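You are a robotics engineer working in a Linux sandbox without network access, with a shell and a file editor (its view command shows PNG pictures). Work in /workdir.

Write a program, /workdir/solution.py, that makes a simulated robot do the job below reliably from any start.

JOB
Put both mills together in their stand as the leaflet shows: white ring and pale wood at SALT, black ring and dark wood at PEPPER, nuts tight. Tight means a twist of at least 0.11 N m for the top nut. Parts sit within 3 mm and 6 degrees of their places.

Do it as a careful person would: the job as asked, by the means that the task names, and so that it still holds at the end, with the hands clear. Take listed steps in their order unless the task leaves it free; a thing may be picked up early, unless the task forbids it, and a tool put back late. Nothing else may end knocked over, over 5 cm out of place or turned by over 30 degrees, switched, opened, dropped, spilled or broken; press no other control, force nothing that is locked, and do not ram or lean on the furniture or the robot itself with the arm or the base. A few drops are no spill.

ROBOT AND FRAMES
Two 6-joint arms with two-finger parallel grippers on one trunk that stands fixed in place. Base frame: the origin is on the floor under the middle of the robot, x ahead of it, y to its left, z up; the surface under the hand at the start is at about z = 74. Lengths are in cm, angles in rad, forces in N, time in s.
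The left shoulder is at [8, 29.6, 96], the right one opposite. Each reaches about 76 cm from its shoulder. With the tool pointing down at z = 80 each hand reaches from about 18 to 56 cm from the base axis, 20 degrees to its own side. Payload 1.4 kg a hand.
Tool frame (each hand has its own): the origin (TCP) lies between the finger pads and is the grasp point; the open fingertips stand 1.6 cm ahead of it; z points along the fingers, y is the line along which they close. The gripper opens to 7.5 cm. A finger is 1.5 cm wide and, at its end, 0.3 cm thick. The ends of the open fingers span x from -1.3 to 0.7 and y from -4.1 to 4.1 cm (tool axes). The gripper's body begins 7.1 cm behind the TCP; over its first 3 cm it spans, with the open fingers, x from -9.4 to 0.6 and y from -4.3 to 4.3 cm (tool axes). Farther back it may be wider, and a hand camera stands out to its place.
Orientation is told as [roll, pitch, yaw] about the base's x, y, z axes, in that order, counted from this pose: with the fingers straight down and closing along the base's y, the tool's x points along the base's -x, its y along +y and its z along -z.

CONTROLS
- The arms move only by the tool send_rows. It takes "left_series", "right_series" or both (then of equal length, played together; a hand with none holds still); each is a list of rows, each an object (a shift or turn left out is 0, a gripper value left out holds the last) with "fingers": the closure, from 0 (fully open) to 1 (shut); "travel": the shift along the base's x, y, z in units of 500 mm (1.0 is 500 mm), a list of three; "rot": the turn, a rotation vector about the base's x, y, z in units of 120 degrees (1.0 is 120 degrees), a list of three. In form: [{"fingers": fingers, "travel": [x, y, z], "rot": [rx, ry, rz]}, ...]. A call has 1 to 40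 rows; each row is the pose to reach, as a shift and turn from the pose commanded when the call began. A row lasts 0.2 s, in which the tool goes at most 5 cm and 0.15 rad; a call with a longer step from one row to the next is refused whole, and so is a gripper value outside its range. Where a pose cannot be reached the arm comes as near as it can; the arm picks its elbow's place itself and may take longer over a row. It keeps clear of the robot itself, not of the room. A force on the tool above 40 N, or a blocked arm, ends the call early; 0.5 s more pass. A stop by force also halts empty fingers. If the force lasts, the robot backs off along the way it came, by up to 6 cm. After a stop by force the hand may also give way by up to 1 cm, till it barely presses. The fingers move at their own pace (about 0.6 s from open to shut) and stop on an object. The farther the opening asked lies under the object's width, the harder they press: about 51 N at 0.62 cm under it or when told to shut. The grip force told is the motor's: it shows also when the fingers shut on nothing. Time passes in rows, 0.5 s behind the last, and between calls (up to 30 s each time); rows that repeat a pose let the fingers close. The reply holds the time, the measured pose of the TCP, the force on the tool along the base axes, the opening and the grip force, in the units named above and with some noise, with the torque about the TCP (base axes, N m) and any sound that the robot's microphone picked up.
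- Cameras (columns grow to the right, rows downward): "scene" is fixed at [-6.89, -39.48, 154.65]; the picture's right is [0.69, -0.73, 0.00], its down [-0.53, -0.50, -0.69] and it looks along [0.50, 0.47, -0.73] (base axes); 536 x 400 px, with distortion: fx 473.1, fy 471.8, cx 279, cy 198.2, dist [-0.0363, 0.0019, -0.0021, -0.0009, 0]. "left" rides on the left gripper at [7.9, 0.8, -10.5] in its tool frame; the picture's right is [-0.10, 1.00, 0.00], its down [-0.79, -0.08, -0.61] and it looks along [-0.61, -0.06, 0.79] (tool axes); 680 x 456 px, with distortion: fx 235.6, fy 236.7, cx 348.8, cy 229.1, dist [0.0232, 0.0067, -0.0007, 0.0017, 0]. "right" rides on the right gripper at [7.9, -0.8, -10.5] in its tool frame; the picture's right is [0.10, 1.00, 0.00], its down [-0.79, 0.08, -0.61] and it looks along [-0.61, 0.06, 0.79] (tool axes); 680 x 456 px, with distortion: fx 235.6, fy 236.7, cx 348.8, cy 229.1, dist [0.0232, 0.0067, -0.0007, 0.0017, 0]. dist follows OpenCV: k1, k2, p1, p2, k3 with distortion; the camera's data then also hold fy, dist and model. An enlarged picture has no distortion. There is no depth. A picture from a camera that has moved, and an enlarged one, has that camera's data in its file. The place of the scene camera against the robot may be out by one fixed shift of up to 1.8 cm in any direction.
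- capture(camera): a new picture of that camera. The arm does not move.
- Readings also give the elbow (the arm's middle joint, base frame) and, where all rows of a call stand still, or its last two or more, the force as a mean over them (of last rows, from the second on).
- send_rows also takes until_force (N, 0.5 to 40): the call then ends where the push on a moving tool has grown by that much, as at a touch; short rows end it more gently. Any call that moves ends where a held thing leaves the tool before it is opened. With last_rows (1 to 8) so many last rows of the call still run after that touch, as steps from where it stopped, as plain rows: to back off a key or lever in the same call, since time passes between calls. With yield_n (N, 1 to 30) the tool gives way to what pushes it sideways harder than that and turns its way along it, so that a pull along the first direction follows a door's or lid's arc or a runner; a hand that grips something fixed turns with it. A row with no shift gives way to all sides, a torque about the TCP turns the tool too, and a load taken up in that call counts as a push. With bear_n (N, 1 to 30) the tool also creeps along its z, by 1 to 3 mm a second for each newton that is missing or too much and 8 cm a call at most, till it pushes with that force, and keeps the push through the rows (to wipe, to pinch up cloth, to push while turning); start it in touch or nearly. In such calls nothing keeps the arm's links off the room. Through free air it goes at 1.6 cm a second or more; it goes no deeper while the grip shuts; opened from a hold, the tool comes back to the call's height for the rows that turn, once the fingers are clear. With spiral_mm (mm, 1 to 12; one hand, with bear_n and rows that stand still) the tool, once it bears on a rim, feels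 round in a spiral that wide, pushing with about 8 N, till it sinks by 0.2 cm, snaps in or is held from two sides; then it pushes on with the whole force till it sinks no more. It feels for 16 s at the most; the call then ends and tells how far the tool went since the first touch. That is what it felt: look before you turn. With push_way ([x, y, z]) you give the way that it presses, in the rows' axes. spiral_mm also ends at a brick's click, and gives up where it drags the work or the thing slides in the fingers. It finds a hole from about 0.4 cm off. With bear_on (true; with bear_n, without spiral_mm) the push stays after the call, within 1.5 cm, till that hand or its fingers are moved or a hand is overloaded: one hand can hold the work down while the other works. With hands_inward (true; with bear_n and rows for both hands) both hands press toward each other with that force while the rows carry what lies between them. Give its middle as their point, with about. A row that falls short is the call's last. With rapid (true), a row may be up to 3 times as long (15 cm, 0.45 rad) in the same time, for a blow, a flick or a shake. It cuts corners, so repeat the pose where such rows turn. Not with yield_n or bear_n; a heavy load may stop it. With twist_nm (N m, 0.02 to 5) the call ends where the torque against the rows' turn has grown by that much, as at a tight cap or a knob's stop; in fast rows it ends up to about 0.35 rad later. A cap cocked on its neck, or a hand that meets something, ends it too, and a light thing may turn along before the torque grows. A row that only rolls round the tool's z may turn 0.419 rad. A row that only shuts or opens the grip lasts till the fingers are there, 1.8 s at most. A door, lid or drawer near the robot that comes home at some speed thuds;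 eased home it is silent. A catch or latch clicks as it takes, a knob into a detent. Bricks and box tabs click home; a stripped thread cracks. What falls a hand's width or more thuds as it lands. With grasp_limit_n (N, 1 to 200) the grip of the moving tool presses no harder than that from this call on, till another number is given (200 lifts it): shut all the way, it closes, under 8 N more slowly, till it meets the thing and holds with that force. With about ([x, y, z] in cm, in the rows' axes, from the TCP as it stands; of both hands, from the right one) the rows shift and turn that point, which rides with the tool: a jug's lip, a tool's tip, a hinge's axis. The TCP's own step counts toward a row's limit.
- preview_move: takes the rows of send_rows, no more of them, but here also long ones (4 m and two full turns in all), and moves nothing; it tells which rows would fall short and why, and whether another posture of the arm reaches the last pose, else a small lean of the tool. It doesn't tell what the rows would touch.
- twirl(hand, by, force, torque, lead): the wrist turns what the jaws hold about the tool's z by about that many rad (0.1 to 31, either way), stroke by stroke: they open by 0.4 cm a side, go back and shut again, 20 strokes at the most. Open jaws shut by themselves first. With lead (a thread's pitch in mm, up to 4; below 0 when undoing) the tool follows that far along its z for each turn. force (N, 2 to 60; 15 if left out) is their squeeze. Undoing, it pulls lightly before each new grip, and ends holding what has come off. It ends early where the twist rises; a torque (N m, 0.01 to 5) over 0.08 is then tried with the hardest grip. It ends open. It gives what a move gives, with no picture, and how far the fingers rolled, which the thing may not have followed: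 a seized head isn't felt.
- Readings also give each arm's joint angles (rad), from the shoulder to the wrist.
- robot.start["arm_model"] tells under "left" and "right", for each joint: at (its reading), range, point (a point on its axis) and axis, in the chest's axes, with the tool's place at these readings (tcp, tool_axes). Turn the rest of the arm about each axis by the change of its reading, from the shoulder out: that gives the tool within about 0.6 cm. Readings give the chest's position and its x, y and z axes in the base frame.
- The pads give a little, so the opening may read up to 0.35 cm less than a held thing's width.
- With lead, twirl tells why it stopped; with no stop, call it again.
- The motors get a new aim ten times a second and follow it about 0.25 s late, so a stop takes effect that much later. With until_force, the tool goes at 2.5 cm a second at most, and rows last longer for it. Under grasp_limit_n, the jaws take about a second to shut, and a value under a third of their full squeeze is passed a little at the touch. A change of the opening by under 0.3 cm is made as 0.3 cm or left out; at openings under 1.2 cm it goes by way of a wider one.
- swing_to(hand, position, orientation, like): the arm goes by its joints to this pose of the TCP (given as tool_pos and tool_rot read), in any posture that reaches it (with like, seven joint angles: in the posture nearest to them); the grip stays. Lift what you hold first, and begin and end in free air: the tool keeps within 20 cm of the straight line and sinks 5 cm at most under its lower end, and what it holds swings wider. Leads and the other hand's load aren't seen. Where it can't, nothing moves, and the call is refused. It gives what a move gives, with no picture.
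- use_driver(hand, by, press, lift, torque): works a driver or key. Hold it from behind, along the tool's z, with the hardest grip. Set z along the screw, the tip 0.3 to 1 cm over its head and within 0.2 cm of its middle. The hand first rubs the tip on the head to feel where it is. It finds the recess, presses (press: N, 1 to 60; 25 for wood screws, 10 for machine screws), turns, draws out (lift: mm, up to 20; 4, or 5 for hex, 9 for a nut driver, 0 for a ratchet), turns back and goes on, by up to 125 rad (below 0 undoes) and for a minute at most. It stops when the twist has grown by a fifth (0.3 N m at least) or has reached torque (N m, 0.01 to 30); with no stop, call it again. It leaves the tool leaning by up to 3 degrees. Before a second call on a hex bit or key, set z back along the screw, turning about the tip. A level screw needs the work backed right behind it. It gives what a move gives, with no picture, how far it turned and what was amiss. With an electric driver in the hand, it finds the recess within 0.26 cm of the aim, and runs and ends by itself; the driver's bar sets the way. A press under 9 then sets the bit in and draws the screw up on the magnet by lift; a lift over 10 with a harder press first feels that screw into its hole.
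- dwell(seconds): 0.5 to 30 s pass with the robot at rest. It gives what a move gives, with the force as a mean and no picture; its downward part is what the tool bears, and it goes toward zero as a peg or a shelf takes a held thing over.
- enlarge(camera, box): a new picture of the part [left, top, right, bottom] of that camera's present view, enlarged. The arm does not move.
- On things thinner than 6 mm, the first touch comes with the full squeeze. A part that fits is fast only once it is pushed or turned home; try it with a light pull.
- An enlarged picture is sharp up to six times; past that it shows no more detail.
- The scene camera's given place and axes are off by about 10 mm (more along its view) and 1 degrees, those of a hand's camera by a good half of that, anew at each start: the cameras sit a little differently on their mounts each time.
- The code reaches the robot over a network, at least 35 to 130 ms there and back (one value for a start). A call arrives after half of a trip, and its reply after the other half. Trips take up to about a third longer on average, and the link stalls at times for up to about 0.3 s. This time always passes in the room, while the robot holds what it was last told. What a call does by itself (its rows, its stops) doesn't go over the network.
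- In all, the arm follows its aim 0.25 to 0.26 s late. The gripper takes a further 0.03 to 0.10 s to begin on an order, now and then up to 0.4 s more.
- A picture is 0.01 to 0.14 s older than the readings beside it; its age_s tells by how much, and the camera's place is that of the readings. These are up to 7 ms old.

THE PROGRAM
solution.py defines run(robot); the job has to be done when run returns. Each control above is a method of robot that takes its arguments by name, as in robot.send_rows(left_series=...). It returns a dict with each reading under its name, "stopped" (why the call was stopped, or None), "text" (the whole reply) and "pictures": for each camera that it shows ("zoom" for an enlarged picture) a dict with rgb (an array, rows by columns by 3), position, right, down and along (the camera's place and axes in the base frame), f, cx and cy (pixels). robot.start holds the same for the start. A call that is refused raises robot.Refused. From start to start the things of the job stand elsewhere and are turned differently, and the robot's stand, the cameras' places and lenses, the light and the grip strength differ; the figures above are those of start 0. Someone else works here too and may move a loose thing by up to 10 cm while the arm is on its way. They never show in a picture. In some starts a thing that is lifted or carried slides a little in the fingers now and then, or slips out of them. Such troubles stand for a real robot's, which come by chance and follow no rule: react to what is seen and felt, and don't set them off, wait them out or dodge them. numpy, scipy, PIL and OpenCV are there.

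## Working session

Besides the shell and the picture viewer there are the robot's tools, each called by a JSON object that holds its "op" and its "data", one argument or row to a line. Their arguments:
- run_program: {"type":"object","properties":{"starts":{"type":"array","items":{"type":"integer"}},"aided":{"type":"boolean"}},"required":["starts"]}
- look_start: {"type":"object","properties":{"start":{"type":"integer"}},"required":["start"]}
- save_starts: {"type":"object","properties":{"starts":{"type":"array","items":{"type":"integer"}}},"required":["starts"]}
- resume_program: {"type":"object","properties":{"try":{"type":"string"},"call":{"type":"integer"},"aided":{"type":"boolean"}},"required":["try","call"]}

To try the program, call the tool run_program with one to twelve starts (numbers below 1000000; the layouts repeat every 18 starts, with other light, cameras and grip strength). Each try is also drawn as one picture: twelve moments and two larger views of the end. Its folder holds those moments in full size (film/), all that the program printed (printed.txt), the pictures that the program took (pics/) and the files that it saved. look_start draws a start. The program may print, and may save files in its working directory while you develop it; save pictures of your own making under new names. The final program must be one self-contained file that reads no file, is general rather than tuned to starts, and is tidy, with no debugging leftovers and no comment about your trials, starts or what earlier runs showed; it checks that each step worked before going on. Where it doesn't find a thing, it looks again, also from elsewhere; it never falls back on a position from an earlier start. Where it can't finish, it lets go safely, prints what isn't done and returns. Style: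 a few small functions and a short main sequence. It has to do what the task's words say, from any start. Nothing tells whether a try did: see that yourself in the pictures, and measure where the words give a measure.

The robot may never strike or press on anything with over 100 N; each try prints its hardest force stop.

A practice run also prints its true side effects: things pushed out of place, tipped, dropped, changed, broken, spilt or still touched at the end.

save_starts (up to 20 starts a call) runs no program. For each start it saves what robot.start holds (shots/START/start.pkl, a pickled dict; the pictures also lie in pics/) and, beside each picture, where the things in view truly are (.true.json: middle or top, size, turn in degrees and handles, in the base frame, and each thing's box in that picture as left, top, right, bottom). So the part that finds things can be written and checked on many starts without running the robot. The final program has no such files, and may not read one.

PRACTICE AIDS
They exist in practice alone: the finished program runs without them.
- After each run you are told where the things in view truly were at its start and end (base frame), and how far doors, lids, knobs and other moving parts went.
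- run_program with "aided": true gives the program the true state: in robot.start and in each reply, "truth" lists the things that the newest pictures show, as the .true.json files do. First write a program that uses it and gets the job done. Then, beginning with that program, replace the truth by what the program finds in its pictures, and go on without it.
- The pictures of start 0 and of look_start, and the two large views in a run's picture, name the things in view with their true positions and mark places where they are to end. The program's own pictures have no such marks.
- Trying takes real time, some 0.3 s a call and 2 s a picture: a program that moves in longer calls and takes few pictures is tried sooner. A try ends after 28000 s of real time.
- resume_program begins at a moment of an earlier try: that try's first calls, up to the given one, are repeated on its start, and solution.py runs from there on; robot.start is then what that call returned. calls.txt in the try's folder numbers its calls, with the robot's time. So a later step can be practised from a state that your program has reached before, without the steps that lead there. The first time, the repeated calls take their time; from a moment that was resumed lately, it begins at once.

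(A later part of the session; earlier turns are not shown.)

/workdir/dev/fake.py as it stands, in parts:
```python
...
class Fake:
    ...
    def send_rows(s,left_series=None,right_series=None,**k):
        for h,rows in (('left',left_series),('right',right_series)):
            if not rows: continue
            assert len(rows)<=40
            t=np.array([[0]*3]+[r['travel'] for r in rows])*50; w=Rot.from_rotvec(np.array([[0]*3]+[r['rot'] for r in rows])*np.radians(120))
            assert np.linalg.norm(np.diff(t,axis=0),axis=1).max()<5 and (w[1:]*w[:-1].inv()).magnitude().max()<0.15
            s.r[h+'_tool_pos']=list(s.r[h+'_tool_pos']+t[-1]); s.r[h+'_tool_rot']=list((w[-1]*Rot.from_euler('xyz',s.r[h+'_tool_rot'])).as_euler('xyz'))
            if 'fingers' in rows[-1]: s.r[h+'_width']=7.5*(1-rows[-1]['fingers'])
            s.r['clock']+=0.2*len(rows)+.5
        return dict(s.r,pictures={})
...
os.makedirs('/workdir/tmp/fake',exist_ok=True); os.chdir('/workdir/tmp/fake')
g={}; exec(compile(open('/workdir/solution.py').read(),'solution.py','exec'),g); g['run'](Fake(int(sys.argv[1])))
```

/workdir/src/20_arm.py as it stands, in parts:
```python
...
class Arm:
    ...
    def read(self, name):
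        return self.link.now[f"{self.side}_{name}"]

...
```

```bash
cd /workdir && python3 - <<'E'
s=open('dev/fake.py').read()
s=s.replace("if 'fingers' in rows[-1]: s.r[h+'_width']=7.5*(1-rows[-1]['fingers'])","if 'fingers' in rows[-1]: s.r[h+'_width']=s.r[h+'_width']-2.4 if 'grasp_limit_n' in k else 7.5*(1-rows[-1]['fingers'])")
s=s.replace("g['run'](Fake","m=g['measure']; g['measure']=lambda *a,**k:(m(*a,**k)[0],1.0); g['run'](Fake")
open('dev/fake.py','w').write(s)
E
time python3 dev/fake.py 8; grep -v measure tmp/fake/log.txt | cut -c1-150 | grep -E "PLAN|TROUBLE|Error|watcher|stroke|real"
```

```text
[  54 p 24   85.8] PLAN spindle left [49.3 18.1 74. ] [ 40.   -15.37 -27.37] 4.439925409677732
[  64 p 27   97.3]    watcher [47.72 -5.27 83.63]
[  99 p 33  133.2] PLAN ring left [35.4 -3.1 74. ] [ 45.   -48.39 -28.14] 4.44
[ 111 p 36  148.5]    watcher [46.75 -6.92 86.74]
[ 137 p 40  180.5] PLAN barrel left [54.4 25.9 74. ] [ 45.    -4.84 -28.14] 4.44
[ 147 p 43  192.6]    watcher [47.72 -5.27 84.98]
[ 199 p 49  244.0] PLAN head left [43.  37.1 74. ] [ 38.    10.86 -28.14] 4.44
[ 219 p 52  263.5]    watcher [46.75 -6.92 91.09]
[ 255 p 58  299.5] PLAN nut right [ 59.  -18.7  74. ] [38.   12.04 39.63] 4.140000000000001
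[ 265 p 61  313.0]    watcher [37.55  8.37 94.09]
[ 293 p 65  337.0] stroke 0   nut est [50.03  6.62 89.27] ax [ 1.39 -0.12] yaw -0.4 | truth [59.0, -18.7, 74.9] z 74.0 yaw -114.0 tilt 0 | F [0.7, 1.3
[ 299 p 66  341.7] real 16.57495403289795
real	0m16.921s
user	0m16.221s
sys	0m0.850s
```

{"op": "run_program", "data": {
  "starts": [0,2,5,8],
  "aided": true
}}

```text
start 0: the program ran to its end; ended at 336 s after 263 calls; force stops 0; side effects: mills pepper head is still touched; picture: runs/014_start0/film.png
truly, at the start (base frame, cm): mill stand middle [53.9, 17.4, 75.0], turned 95.0 degrees; mill spindle middle [34.2, 9.6, 81.6], turned -161.0 degrees; grinding ring middle [32.5, -3.5, 74.8], turned -136.0 degrees; mill barrel middle [43.7, 49.2, 78.9], turned -53.0 degrees; mill head middle [50.2, 0.6, 76.2], turned -24.0 degrees; mill spindle middle [65.5, 23.5, 81.6], turned -20.0 degrees; grinding ring middle [43.0, 35.9, 74.8], turned -87.0 degrees; mill barrel middle [68.7, 8.8, 78.9], turned 97.0 degrees; mill head middle [37.2, 27.6, 76.2], turned -93.0 degrees; top nut middle [55.3, 39.5, 74.9], turned -169.0 degrees; top nut middle [52.1, -22.0, 74.9], turned 95.0 degrees
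truly, at the end (base frame, cm): mill stand middle [53.9, 17.4, 75.0], turned 95.0 degrees; mill spindle middle [34.2, 9.6, 81.6], turned -161.0 degrees; grinding ring middle [52.9, 23.2, 77.1], turned -78.0 degrees; mill barrel middle [53.0, 23.2, 80.9], turned -88.0 degrees; mill head middle [50.2, 0.6, 76.2], turned -24.0 degrees; mill spindle middle [52.9, 23.1, 82.8], turned 6.0 degrees; grinding ring middle [43.0, 35.9, 74.8], turned -87.0 degrees; mill head middle [53.7, 23.0, 92.6], turned -74.0 degrees; top nut middle [55.3, 39.5, 74.9], turned -169.0 degrees; top nut middle [52.1, -22.0, 74.9], turned 95.0 degrees; mills leaflet middle [83.2, 10.5, 87.3], turned -89.0 degrees
Traceback (most recent call last):
  File "solution.py", line 1236, in run
    try: f(robot)
         ~^^^^^^^
  File "solution.py", line 1307, in run
    r = put_in(b, arm, mill, put); save_log()
  File "solution.py", line 1159, in put_in
    axis = enter(bench, arm, mill, yaw)[:2]
           ~~~~~^^^^^^^^^^^^^^^^^^^^^^^
  File "solution.py", line 1120, in enter
    raise Trouble(f"the {kind.name} would not go in")
<run_path>.Trouble: the head would not go in

start 2: the program ran to its end; ended at 324 s after 209 calls; force stops 0; side effects: mills pepper nut is still touched; picture: runs/014_start2/film.png
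truly, at the start (base frame, cm): mill stand middle [39.6, 5.8, 75.0], turned -13.0 degrees; mill spindle middle [68.6, 30.4, 81.6], turned 48.0 degrees; grinding ring middle [38.7, -8.3, 74.8], turned 75.0 degrees; mill barrel middle [40.6, 51.1, 78.9], turned -111.0 degrees; mill head middle [36.0, -19.6, 76.2], turned -55.0 degrees; mill spindle middle [58.8, -20.0, 81.6], turned -55.0 degrees; grinding ring middle [31.6, 18.9, 74.8], turned -82.0 degrees; mill barrel middle [61.7, 9.3, 78.9], turned 132.0 degrees; mill head middle [58.5, 29.7, 76.2], turned 3.0 degrees; top nut middle [71.4, 37.5, 74.9], turned 27.0 degrees; top nut middle [55.7, -29.8, 74.9], turned -151.0 degrees
truly, at the end (base frame, cm): mill stand middle [39.6, 5.8, 75.0], turned -13.0 degrees; mill spindle middle [68.6, 30.4, 81.6], turned 48.0 degrees; grinding ring middle [34.1, 7.8, 77.1], turned 99.0 degrees; mill barrel middle [34.1, 7.8, 80.9], turned 173.0 degrees; mill spindle middle [34.1, 7.7, 82.8], turned -12.0 degrees; grinding ring middle [31.6, 18.9, 74.8], turned -82.0 degrees; mill barrel middle [61.7, 9.3, 78.9], turned 132.0 degrees; mill head middle [34.2, 7.7, 87.2], turned -36.0 degrees; top nut middle [71.4, 37.5, 74.9], turned 27.0 degrees; top nut middle [33.8, 7.7, 93.3], turned -57.0 degrees
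Traceback (most recent call last):
  File "solution.py", line 1236, in run
    try: f(robot)
         ~^^^^^^^
  File "solution.py", line 1307, in run
    r = put_in(b, arm, mill, put); save_log()
  File "solution.py", line 1151, in put_in
    bench.go(watcher, side)
    ~~~~~~~~^^^^^^^^^^^^^^^
  File "solution.py", line 968, in go
    raise Trouble(f"the {arm.side} arm did not get through")
<run_path>.Trouble: the left arm did not get through

start 5: the program ran to its end; ended at 797 s after 485 calls; force stops 0; side effects: none; picture: runs/014_start5/film.png
truly, at the start (base frame, cm): mill stand middle [46.3, 6.1, 75.0], turned 168.0 degrees; mill spindle middle [61.5, -6.2, 81.6], turned -88.0 degrees; grinding ring middle [29.7, -2.9, 74.8], turned -74.0 degrees; mill barrel middle [49.9, 39.6, 78.9], turned -132.0 degrees; mill head middle [64.7, 8.9, 76.2], turned -74.0 degrees; mill spindle middle [64.0, -16.7, 81.6], turned -164.0 degrees; grinding ring middle [29.4, 11.7, 74.8], turned 82.0 degrees; mill barrel middle [49.4, -10.7, 78.9], turned -28.0 degrees; mill head middle [49.7, 29.7, 76.2], turned -33.0 degrees; top nut middle [60.2, 31.9, 74.9], turned 139.0 degrees; top nut middle [47.8, -36.1, 74.9], turned 105.0 degrees
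truly, at the end (base frame, cm): mill stand middle [46.3, 6.1, 75.0], turned 168.0 degrees; mill spindle middle [61.5, -6.2, 81.6], turned -88.0 degrees; grinding ring middle [39.8, 1.5, 78.7], turned 134.0 degrees; mill barrel middle [49.9, 39.6, 78.9], turned -132.0 degrees; mill head middle [38.3, -8.3, 76.6], turned 134.0 degrees; mill spindle middle [39.0, -4.0, 77.6], turned 127.0 degrees; grinding ring middle [29.4, 11.7, 74.8], turned 82.0 degrees; mill barrel middle [39.2, -2.2, 77.8], turned -3.0 degrees; mill head middle [49.7, 29.7, 76.2], turned -33.0 degrees; top nut middle [60.2, 31.9, 74.9], turned 139.0 degrees; top nut middle [37.9, -11.3, 76.0], turned 172.0 degrees

start 8: the program ran to its end; ended at 451 s after 343 calls; force stops 0; side effects: mills pepper nut is still touched; picture: runs/014_start8/film.png
truly, at the start (base frame, cm): mill stand middle [54.0, 2.2, 75.0], turned -41.0 degrees; mill spindle middle [49.3, 18.1, 81.6], turned 61.0 degrees; grinding ring middle [35.4, -3.1, 74.8], turned -97.0 degrees; mill barrel middle [54.4, 25.9, 78.9], turned 109.0 degrees; mill head middle [34.2, 13.4, 76.2], turned 78.0 degrees; mill spindle middle [64.2, 26.3, 81.6], turned -110.0 degrees; grinding ring middle [26.8, 16.6, 74.8], turned -65.0 degrees; mill barrel middle [54.2, -31.8, 78.9], turned -160.0 degrees; mill head middle [43.0, 37.1, 76.2], turned 151.0 degrees; top nut middle [70.5, 38.7, 74.9], turned -10.0 degrees; top nut middle [59.0, -18.7, 74.9], turned -114.0 degrees
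truly, at the end (base frame, cm): mill stand middle [54.0, 2.2, 75.0], turned -41.0 degrees; mill spindle middle [50.1, 5.9, 83.6], turned 40.0 degrees; grinding ring middle [50.1, 5.6, 78.0], turned -107.0 degrees; mill barrel middle [50.0, 5.7, 81.8], turned 76.0 degrees; mill head middle [34.2, 13.4, 76.2], turned 78.0 degrees; mill spindle middle [64.2, 26.3, 81.6], turned -110.0 degrees; grinding ring middle [26.8, 16.6, 74.8], turned -65.0 degrees; mill barrel middle [54.2, -31.8, 78.9], turned -160.0 degrees; mill head middle [50.1, 6.1, 88.0], turned 102.0 degrees; top nut middle [70.5, 38.7, 74.9], turned -10.0 degrees; top nut middle [50.1, 6.4, 91.7], turned -64.0 degrees; mills leaflet middle [83.9, 11.0, 87.3], turned -88.0 degrees
Traceback (most recent call last):
  File "solution.py", line 1236, in run
    try: f(robot)
         ~^^^^^^^
  File "solution.py", line 1307, in run
    r = put_in(b, arm, mill, put); save_log()
  File "solution.py", line 1159, in put_in
    axis = enter(bench, arm, mill, yaw)[:2]
           ~~~~~^^^^^^^^^^^^^^^^^^^^^^^
  File "solution.py", line 1120, in enter
    raise Trouble(f"the {kind.name} would not go in")
<run_path>.Trouble: the nut would not go in
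```

```bash
cd /workdir && cut -c7-215 runs/014_start5/log.txt | sed -E 's/ +/ /g; s/\[ /[/g' | grep -v "torque" | head -120
```

```text
p 24 105.5] 10 parts
p 24 105.5] socket [40.5 6.73 76. ]
p 24 105.5] PLAN spindle right [64. -16.7 74. ] [40. 5.42 67.3 ] 4.344526993692118
p 25 112.5] measure SPINDLE p [24] q [0.84] change mm [0.35 -3.65 -0.83] [-0.03 -0. -0.51]
p 26 114.1] measure SPINDLE p [25] q [0.88] change mm [-0.76 2.74 -0.11] [0.06 0.02 -0.37]
p 26 117.6] settle True 3 calls; off mm [0.48 -0.12 1.15] deg [-0.09 -0.03 -0.3 ]
p 27 121.1] measure SPINDLE p [26] q [0.83] change mm [-0.4 0.05 0.65] [-0.09 0.54 0.11]
p 27 121.1] grip spindle est [63.81 -16.84 83.8 ] ax [1.16 0.26] yaw -164.8 | truth [63.8, -16.7, 83.7] z 76.1 yaw -164.0 tilt 1 | F [0.5, -0.1, -3.0] Tz -0.05 w 0.5 ahead [0 -21 -6 -1 1 0]
p 27 126.4] watcher [31.45 13.82 82.65]
p 29 131.2] measure SPINDLE p [27, 28] q [0.83 0.79] change mm [-0.38 -0.98 1.23] [0.03 0.02 0.35]
p 29 131.2] grip spindle est [40.48 6.21 85.58] ax [0.67 0.25] yaw -102.0 | truth [40.5, 6.3, 85.4] z 77.8 yaw -102.0 tilt 1 | F [1.8, 2.1, -1.5] Tz -0.06 w 0.5 ahead [6 -14 5 -10 3 7]
p 29 134.4] settle True 2 calls; off mm [-0.36 0.43 0.24] deg [-0.23 -0.28 0.23]
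p 31 134.4] measure SPINDLE p [29, 30] q [0.84 0.86] change mm [0.04 0.52 -0.16] [0.15 -0.14 -0.32]
p 31 134.4] grip spindle est [40.68 6.82 84.26] ax [-0.46 -0.96] yaw -102.7 | truth [40.7, 6.9, 84.1] z 76.4 yaw -102.0 tilt 1 | F [0.6, 1.2, -1.8] Tz -0.01 w 0.5 ahead [3 -2 -11 5 0 0]
p 31 134.4] measure STAND p [29, 30] q [0.96 0.96] change mm [-0.5 -1.26 1.51] [-0.29 -0.13 -0.13]
p 31 134.4] gate [40.45 6.62 76.13]
p 31 135.9] settle True 1 calls; off mm [-0.03 0.06 0.2 ] deg [-0.31 -0.13 0.61]
p 31 137.1] dip spindle est [40.38 6.53 83.21] ax [0.42 -0.1 ] yaw -102.6 | truth [40.5, 6.6, 83.1] z 75.5 yaw -102.0 tilt 0 | F [-1.5, -0.7, -0.1] Tz 0.0 w 0.5 ahead [0 17 -4 7 -2 -1]
p 31 137.1] foot [40.33 6.54 75.61]
p 31 138.2] lower 1 spindle est [40.5 6.54 82.88] ax [-0.07 -0.17] yaw -102.4 | truth [40.6, 6.7, 82.8] z 75.2 yaw -102.0 tilt 1 | F [0.3, -0.2, 3.8] Tz 0.0 w 0.5 ahead [0 24 6 -10 0 9]
p 33 141.8] measure SPINDLE p [31, 32] q [0.72 0.84] change mm [0.7 0.19 1.34] [-0.06 0.06 0.33]
p 33 141.8] seated spindle est [40.53 6.65 82.93] ax [0.06 0.06] yaw -101.8 | truth [40.6, 6.7, 82.8] z 75.2 yaw -102.0 tilt 0
p 33 152.8] PLAN ring right [29.7 -2.9 74. ] [45. 63.83 39.29] 4.378241431356496
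p 34 159.2] measure RING p [33] q [0.98] change mm [-1.43 -0.61 0.39] [0. 0.03 0. ]
p 35 160.8] measure RING p [34] q [0.97] change mm [-0.11 -0.35 0.17] [0.05 -0.04 -0. ]
p 35 161.9] settle True 0 calls; off mm [-0.2 0.26 -0.42] deg [-0.12 -0. -0.07]
p 36 165.9] measure RING p [35] q [0.94] change mm [0.83 -0.36 -0.25] [0.09 -0.04 -0. ]
p 36 165.9] grip ring est [29.4 -3.2 77.26] ax [0.35 0.22] yaw 64.1 | truth [29.5, -3.1, 77.2] z 76.3 yaw -74.0 tilt 1 | F [0.7, 0.6, -1.9] Tz -0.02 w 3.62 ahead [2 -7 -9 -2 -2 -1]
p 36 169.5] watcher [30.55 16.33 90.64]
p 38 174.4] measure RING p [36, 37] q [0.91 0.85] change mm [-0.13 0.13 1. ] [-0.07 0.17 -0. ]
p 38 174.4] grip ring est [40.48 6.44 92.91] ax [0.39 0.16] yaw 39.2 | truth [40.5, 6.5, 92.8] z 92.0 yaw -98.0 tilt 0 | F [-1.5, -1.8, -0.7] Tz 0.03 w 3.62 ahead [4 16 -20 12 -6 -5]
p 38 179.1] settle True 4 calls; off mm [0.69 0.73 0.95] deg [0.25 -0.3 -0.12]
p 38 190.3] lower 8 ring est [40.37 6.54 80.28] ax [0.27 0.24] yaw 39.2 | truth [40.4, 6.6, 80.2] z 79.4 yaw -98.0 tilt 0 | F [0.0, 0.0, 1.6] Tz -0.02 w 3.62 ahead [2 17 2 -9 1 4]
p 38 190.3] lower 0 ring est [40.37 6.54 80.28] ax [0.27 0.24] yaw 39.2 | truth [40.4, 6.6, 80.2] z 79.4 yaw -98.0 tilt 0 | F [0.0, 0.0, 1.6] Tz -0.02 w 3.62 ahead [2 17 2 -9 1 4]
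p 40 194.0] measure RING p [38, 39] q [0.86 0.9 ] change mm [0.83 0.23 1.04] [-0.14 -0.01 0. ]
p 40 194.0] seated spindle est [40.53 6.65 82.93] ax [0.06 0.06] yaw -101.8 | truth [40.6, 6.8, 82.8] z 75.2 yaw -102.0 tilt 0
p 40 194.0] seated ring est [40.59 6.76 77.2 ] ax [-0.01 0.14] yaw 39.3 | truth [40.7, 6.8, 77.1] z 76.3 yaw -100.0 tilt 0
p 40 205.5] PLAN barrel right [49.4 -10.7 74. ] [45. 16.47 39.29] 4.4399794114584505
p 41 212.0] measure BARREL p [40] q [0.91] change mm [-0.4 -3.07 -0.08] [-0.03 0.01 -0. ]
p 42 213.6] measure BARREL p [41] q [0.9] change mm [-1.15 1.74 -0.41] [-0.03 0.05 -0. ]
p 42 214.6] settle True 0 calls; off mm [-0.36 -0.61 0.82] deg [0.07 -0.17 -0.03]
p 43 218.1] measure BARREL p [42] q [0.95] change mm [0.48 0.74 -0.37] [-0. -0.11 0. ]
p 43 218.1] grip barrel est [48.76 -11.05 80.84] ax [1.05 0.75] yaw 16.5 | truth [48.8, -11.0, 80.8] z 75.8 yaw -28.0 tilt 1 | F [0.4, -0.4, -3.4] Tz 0.01 w 4.77 ahead [-2 -15 -10 -6 1 -1]
p 43 221.5] watcher [33.43 17.91 83.64]
p 45 226.6] measure BARREL p [43, 44] q [0.94 0.29] change mm [-0.12 -0.11 -0.02] [-0.18 0.07 0. ]
p 45 226.6] grip barrel est [40.15 6.54 96.63] ax [0.95 1.13] yaw 39.3 | truth [40.1, 6.6, 96.7] z 91.7 yaw -6.0 tilt 1 | F [-2.0, -2.9, -2.4] Tz 0.0 w 4.77 ahead [0 12 -14 -1 6 0]
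p 45 231.2] settle True 4 calls; off mm [-0.45 0.04 -1.17] deg [0.4 0.12 0.15]
p 45 242.4] lower 8 barrel est [40.26 6.42 83.72] ax [0.42 0.59] yaw 39.3 | truth [40.2, 6.5, 83.8] z 78.9 yaw -6.0 tilt 0 | F [-1.8, -1.5, 0.5] Tz -0.01 w 4.77 ahead [1 16 1 -12 2 -3]
p 45 244.9] settle True 2 calls; off mm [-0.94 -0.58 -0.56] deg [0.2 0.04 -0.01]
p 47 244.9] measure BARREL p [45, 46] q [0.95 0.97] change mm [-1.1 -0.72 1.29] [0.22 -0.03 0. ]
p 47 244.9] grip barrel est [40.6 6.86 83.69] ax [-0.6 -0.64] yaw 39.3 | truth [40.6, 7.0, 83.5] z 78.6 yaw -6.0 tilt 1 | F [1.8, 2.2, -1.3] Tz -0.02 w 4.77 ahead [2 -7 -6 1 -1 -1]
p 47 244.9] measure RING p [45, 46] q [0.95 0.79] change mm [0.42 -1.03 1.02] [0.97 0.29 0. ]
p 47 244.9] gate [40.64 6.63 78.11]
p 47 253.7] settle False 10 calls; off mm [0.15 0.13 -0.03] deg [0.05 0.06 0.28]
p 47 254.9] dip barrel est [40.51 6.54 82.41] ax [0.34 0.43] yaw 39.1 | truth [40.6, 6.7, 82.3] z 77.4 yaw -6.0 tilt 0 | F [0.1, 0.2, 0.7] Tz 0.0 w 4.77 ahead [2 15 -2 5 -2 -1]
p 47 254.9] foot [40.48 6.51 77.51]
p 47 257.4] lower 2 barrel est [40.71 6.81 80.98] ax [-0.35 -0.48] yaw 39.4 | truth [40.8, 6.9, 80.9] z 76.0 yaw -6.0 tilt 0 | F [-2.5, -2.4, 1.9] Tz -0.03 w 4.77 ahead [-1 22 1 -1 -1 0]
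p 49 261.1] measure BARREL p [47, 48] q [0.97 0.8 ] change mm [0.65 2.18 1.07] [0.21 -0.02 0. ]
p 49 261.1] seated spindle est [40.53 6.65 82.93] ax [0.06 0.06] yaw -101.8 | truth [40.6, 6.8, 82.8] z 75.2 yaw -102.0 tilt 0
p 49 261.1] seated ring est [40.59 6.76 77.2 ] ax [-0.01 0.14] yaw 39.3 | truth [40.7, 6.8, 77.1] z 76.3 yaw -99.0 tilt 0
p 49 261.1] seated barrel est [40.7 6.83 81.01] ax [-0.02 -0.21] yaw 39.3 | truth [40.7, 6.9, 80.9] z 76.0 yaw -6.0 tilt 0
p 49 272.8] PLAN head left [64.7 8.9 74. ] [38. -19.77 -34. ] 4.438364621306196
p 50 280.4] measure HEAD p [49] q [0.88] change mm [-1.23 -0.49 -0.8 ] [0.03 0.07 -0. ]
p 51 282.1] measure HEAD p [50] q [0.9] change mm [-0.09 -0.71 0.13] [0.04 0.06 -0. ]
p 51 285.7] settle True 3 calls; off mm [0.9 0.38 1.39] deg [0.07 -0.04 0.11]
p 52 289.3] measure HEAD p [51] q [0.88] change mm [0.82 -0.55 1.08] [0.1 0.13 -0. ]
p 52 289.3] grip head est [64.46 8.78 78.29] ax [0.47 -0.34] yaw -20.0 | truth [64.6, 8.9, 78.2] z 76.0 yaw -74.0 tilt 0 | F [-0.3, -0.4, -1.6] Tz 0.01 w 5.09 ahead [0 -21 -13 8 0 2]
p 52 293.0] watcher [29.35 -5.21 94.46]
p 54 298.1] measure HEAD p [52, 53] q [0.95 0.93] change mm [0.22 -0.12 -0.54] [-0.16 -0.13 0. ]
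p 54 298.1] grip head est [40.57 6.92 94.3 ] ax [0.45 -0.1 ] yaw -33.9 | truth [40.6, 6.9, 94.3] z 92.1 yaw -88.0 tilt 0 | F [1.7, -1.8, 0.2] Tz 0.03 w 5.09 ahead [-5 -16 11 -8 -1 2]
p 54 300.2] settle True 1 calls; off mm [0.03 -0.25 1.71] deg [-0.29 -0.18 -0.04]
p 56 300.2] measure HEAD p [54, 55] q [0.93 0.92] change mm [0.16 -0.06 0.71] [0.2 -0.14 0. ]
p 56 300.2] grip head est [40.56 6.69 93.19] ax [-0.79 0.07] yaw -34.0 | truth [40.6, 6.7, 93.2] z 91.0 yaw -89.0 tilt 1 | F [-1.7, 1.9, -1.2] Tz -0.03 w 5.09 ahead [-3 9 -1 3 1 0]
p 56 300.2] measure SPINDLE p [54, 55] q [0.9 0.76] change mm [0.44 1.19 -1.51] [-0.09 -0.16 0. ]
p 56 300.2] gate [40.54 6.8 90.38]
p 56 303.2] settle True 3 calls; off mm [0.28 0.4 -0.36] deg [-0.48 -0.15 0.08]
p 56 304.4] dip head est [40.54 6.77 92.08] ax [0.64 -0.86] yaw -33.9 | truth [40.6, 6.7, 92.1] z 89.8 yaw -89.0 tilt 1 | F [-1.2, 1.1, 0.0] Tz -0.01 w 5.09 ahead [4 13 -2 4 -3 -2]
p 56 304.4] foot [40.51 6.8 89.88]
p 56 309.5] lower 4 head est [40.68 6.74 87.27] ax [-0.59 0. ] yaw -33.8 | truth [40.7, 6.6, 87.3] z 85.1 yaw -89.0 tilt 0 | F [-0.6, 0.5, 3.7] Tz 0.02 w 5.09 ahead [7 18 11 -7 -12 0]
p 58 313.2] measure HEAD p [56, 57] q [0.95 0.95] change mm [0.04 -0.42 0.6 ] [-0.02 -0.1 -0. ]
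p 58 313.2] seated spindle est [40.53 6.65 82.93] ax [0.06 0.06] yaw -101.8 | truth [40.6, 6.7, 82.8] z 75.2 yaw -101.0 tilt 0
p 58 313.2] seated ring est [40.59 6.76 77.2 ] ax [-0.01 0.14] yaw 39.3 | truth [40.6, 6.8, 77.2] z 76.3 yaw -99.0 tilt 0
p 58 313.2] seated barrel est [40.7 6.83 81.01] ax [-0.02 -0.21] yaw 39.3 | truth [40.7, 6.8, 80.9] z 76.0 yaw -5.0 tilt 0
p 58 313.2] seated head est [40.54 6.75 87.26] ax [-0.1 0.02] yaw -34.0 | truth [40.6, 6.7, 87.2] z 85.0 yaw -89.0 tilt 0
p 58 323.5] PLAN nut right [47.8 -36.1 74. ] [25. -15.8 39.29] 4.439842491629591
p 59 329.1] measure NUT p [58] q [0.77] change mm [-1.01 -0.82 -1.05] [-0.04 -0.09 0. ]
p 60 330.8] measure NUT p [59] q [0.82] change mm [-0.12 -0.12 -0.22] [-0.02 -0.1 0. ]
p 60 331.8] settle True 0 calls; off mm [-0.46 -0.77 0.27] deg [-0.09 -0.03 -0.11]
p 61 335.8] measure NUT p [60] q [0.89] change mm [-0.15 1.21 0.07] [0.09 -0.3 -0. ]
p 61 335.8] grip nut est [47.32 -36.06 77.16] ax [0.33 -0.12] yaw -16.0 | truth [47.4, -36.0, 77.2] z 76.3 yaw 105.0 tilt 1 | F [1.4, 0.0, -1.6] Tz 0.01 w 2.11 ahead [-2 -11 -10 0 1 1]
p 61 335.8] CALL 213
p 61 341.3] watcher [27.98 9.54 96.76]
p 63 346.5] measure NUT p [61, 62] q [0.95 0.23] change mm [0.02 0.06 -0.05] [0.03 -0.08 0. ]
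p 63 346.5] grip nut est [40.36 6.69 93.21] ax [0.19 0.48] yaw 79.2 | truth [40.4, 6.7, 93.3] z 92.4 yaw -160.0 tilt 1 | F [-2.0, -2.9, -0.7] Tz 0.04 w 2.11 ahead [1 12 -3 -13 1 -2]
p 63 348.5] settle True 1 calls; off mm [1.06 0.18 -0.15] deg [0.19 0.07 -0.2 ]
p 65 348.5] measure NUT p [63, 64] q [0.96 0.15] change mm [0.04 -0.04 -0.03] [-0.07 -0.02 -0. ]
p 65 348.5] grip nut est [40.44 6.76 92.01] ax [-0.67 -0.34] yaw 79.5 | truth [40.4, 6.8, 92.1] z 91.2 yaw -160.0 tilt 1 | F [-4.1, -4.4, -1.0] Tz 0.01 w 2.11 ahead [-4 13 -7 -2 2 2]
p 65 348.5] measure SPINDLE p [63, 64] q [0.97 0.33] change mm [-0.02 -0.13 -0.71] [0.25 0.06 -0. ]
p 65 348.5] gate [40.55 6.57 90.46]
p 65 351.7] settle True 3 calls; off mm [0.29 -0.06 0.57] deg [0.16 0.12 -0.11]
p 65 352.9] dip nut est [40.53 6.56 91.04] ax [0.02 0.38] yaw 79.3 | truth [40.5, 6.6, 91.1] z 90.2 yaw -160.0 tilt 1 | F [-0.2, 0.4, 0.9] Tz 0.0 w 2.11 ahead [-1 21 -1 2 1 1]
p 65 352.9] foot [40.53 6.56 90.14]
p 65 352.9] CALL 225
p 65 356.4] stroke 0 nut est [41.31 6.02 90.86] ax [-0.23 1.68] yaw 2.1 | truth [41.3, 6.0, 91.0] z 90.0 yaw 121.0 tilt 4 | F [-0.9, -8.2, -2.8] Tz 0.95 w 2.14 ahead [12 3 11 4 3 -73]
p 65 358.6] open nut est [41.16 5.61 90.77] ax [0.27 3.23] yaw 3.2 | truth [40.4, 6.2, 90.9] z 90.0 yaw 121.0 tilt 2 | F [0.1, -2.1, -1.3] Tz 0.3 w 3.35 ahead [2 -9 20 -12 -3 -21]
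p 66 363.8] settle True 2 calls; off mm [-0.43 -0.31 -0.9 ] deg [-0.07 -0.98 -0.15]
p 66 369.5] stroke 1 nut est [41.13 6.32 91.06] ax [-0.24 0.12] yaw 2.4 | truth [41.2, 6.3, 90.9] z 90.0 yaw 42.0 tilt 3 | F [-2.1, -7.4, -1.0] Tz 0.9 w 2.09 ahead [8 0 23 -6 -3 -66]
p 66 371.6] open nut est [41.12 6.01 91.1 ] ax [-0.16 1.31] yaw 3.3 | truth [40.4, 6.7, 90.9] z 90.0 yaw 42.0 tilt 0 | F [-0.7, -2.7, -0.9] Tz 0.34 w 3.38 ahead [1 -7 16 -9 0 -18]
p 66 378.3] settle True 4 calls; off mm [-0.37 -0.38 -0.81] deg [0.13 -0.42 0.13]
p 66 384.0] stroke 2 nut est [40.88 6.26 90.82] ax [0.02 0.9 ] yaw 2.5 | truth [41.0, 6.2, 90.9] z 90.0 yaw -35.0 tilt 2 | F [-1.9, -9.6, -0.1] Tz 0.92 w 2.05 ahead [7 10 5 4 -5 -74]
p 66 386.0] open nut est [40.84 5.96 90.84] ax [-0.05 1.91] yaw 3.7 | truth [40.4, 6.5, 90.9] z 90.0 yaw -34.0 tilt 1 | F [0.4, -0.9, -0.1] Tz 0.35 w 3.37 ahead [0 -1 3 1 -2 -23]
p 66 391.9] settle True 3 calls; off mm [0.38 -0.03 -1.61] deg [0.11 -0.88 -0.2 ]
p 66 397.6] stroke 3 nut est [41.08 6.12 91.08] ax [0.01 0.32] yaw 2.1 | truth [41.1, 6.1, 90.9] z 89.9 yaw -109.0 tilt 3 | F [-2.6, -8.2, 0.6] Tz 0.85 w 2.05 ahead [9 4 17 -7 -6 -64]
p 66 399.6] open nut est [41. 5.89 91.11] ax [0.26 1.24] yaw 3.1 | truth [40.4, 6.4, 90.9] z 89.9 yaw -108.0 tilt 1 | F [-2.0, -3.4, -1.3] Tz 0.33 w 3.37 ahead [2 -5 11 -7 -4 -18]
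p 66 406.4] settle True 4 calls; off mm [0.73 -0.43 -0.28] deg [0.02 -0.36 0.12]
p 66 412.1] stroke 4 nut est [40.91 5.97 90.77] ax [0.02 1.84] yaw 2.0 | truth [41.0, 5.9, 90.9] z 89.9 yaw 179.0 tilt 3 | F [-2.6, -9.2, 0.4] Tz 0.95 w 2.09 ahead [7 -6 33 -26 6 -74]
p 66 414.1] open nut est [40.88 5.6 90.8 ] ax [0.04 3.19] yaw 3.1 | truth [40.7, 6.2, 90.9] z 89.9 yaw -180.0 tilt 2 | F [-2.9, -6.0, -2.9] Tz 0.32 w 3.4 ahead [0 -6 14 -8 0 -23]
p 66 419.2] settle True 2 calls; off mm [0.41 -0.53 -1.47] deg [0.23 -0.68 -0.21]
p 66 425.2] stroke 5 nut est [41.25 6.07 91.07] ax [-0.38 0.93] yaw 2.3 | truth [41.2, 6.0, 90.9] z 89.9 yaw 106.0 tilt 4 | F [2.4, -1.6, 0.4] Tz 0.81 w 2.05 ahead [9 5 14 -1 1 -72]
p 66 427.1] open nut est [41.18 5.76 91.06] ax [-0.18 2.03] yaw 3.3 | truth [40.4, 6.4, 90.8] z 89.9 yaw 107.0 tilt 1 | F [-3.6, -5.5, -2.7] Tz 0.3 w 3.37 ahead [1 -3 7 -4 -2 -22]
```

```bash
cd /workdir && ls && wc -l src/* dev/* && cat build.sh
```

```text
__pycache__
build.sh
dev
mk.sh
mont.py
pics
runs
shots
solution.py
src
start0
tmp
   115 src/10_geom.py
   188 src/20_arm.py
   165 src/25_shapes.py
   156 src/30_vision.py
    87 src/40_calib.py
   126 src/50_plan.py
    80 src/60_parts.py
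    87 src/70_bench.py
   187 src/80_job.py
    66 dev/an1.py
    30 dev/an2.py
    35 dev/an3.py
    37 dev/an4.py
    42 dev/an5.py
    18 dev/an8.py
    12 dev/an9.py
    34 dev/e1.py
    31 dev/e10.py
    39 dev/e11.py
    30 dev/e2.py
    24 dev/e3.py
    36 dev/e4.py
    28 dev/e5.py
    30 dev/e6.py
   157 dev/e7.py
    28 dev/e8.py
    30 dev/e9.py
    25 dev/fake.py
    48 dev/hooks.py
    46 dev/hooks2.py
    39 dev/kin.py
    70 dev/lib.py
    14 dev/plot.py
    39 dev/t_cal.py
    43 dev/t_cal2.py
    48 dev/t_cal3.py
    21 dev/t_f.py
    33 dev/t_fit.py
    25 dev/t_stand.py
     8 dev/t_stand2.py
    12 dev/t_v.py
    76 dev/xlib.py
  2445 total
#!/bin/bash
# ./build.sh            -> final solution ; ./build.sh dev/a.py dev/b.py -> dev build with extras appended
cd /workdir; cat src/*.py "$@" > solution.py; python3 -m py_compile solution.py && wc -l solution.py
```

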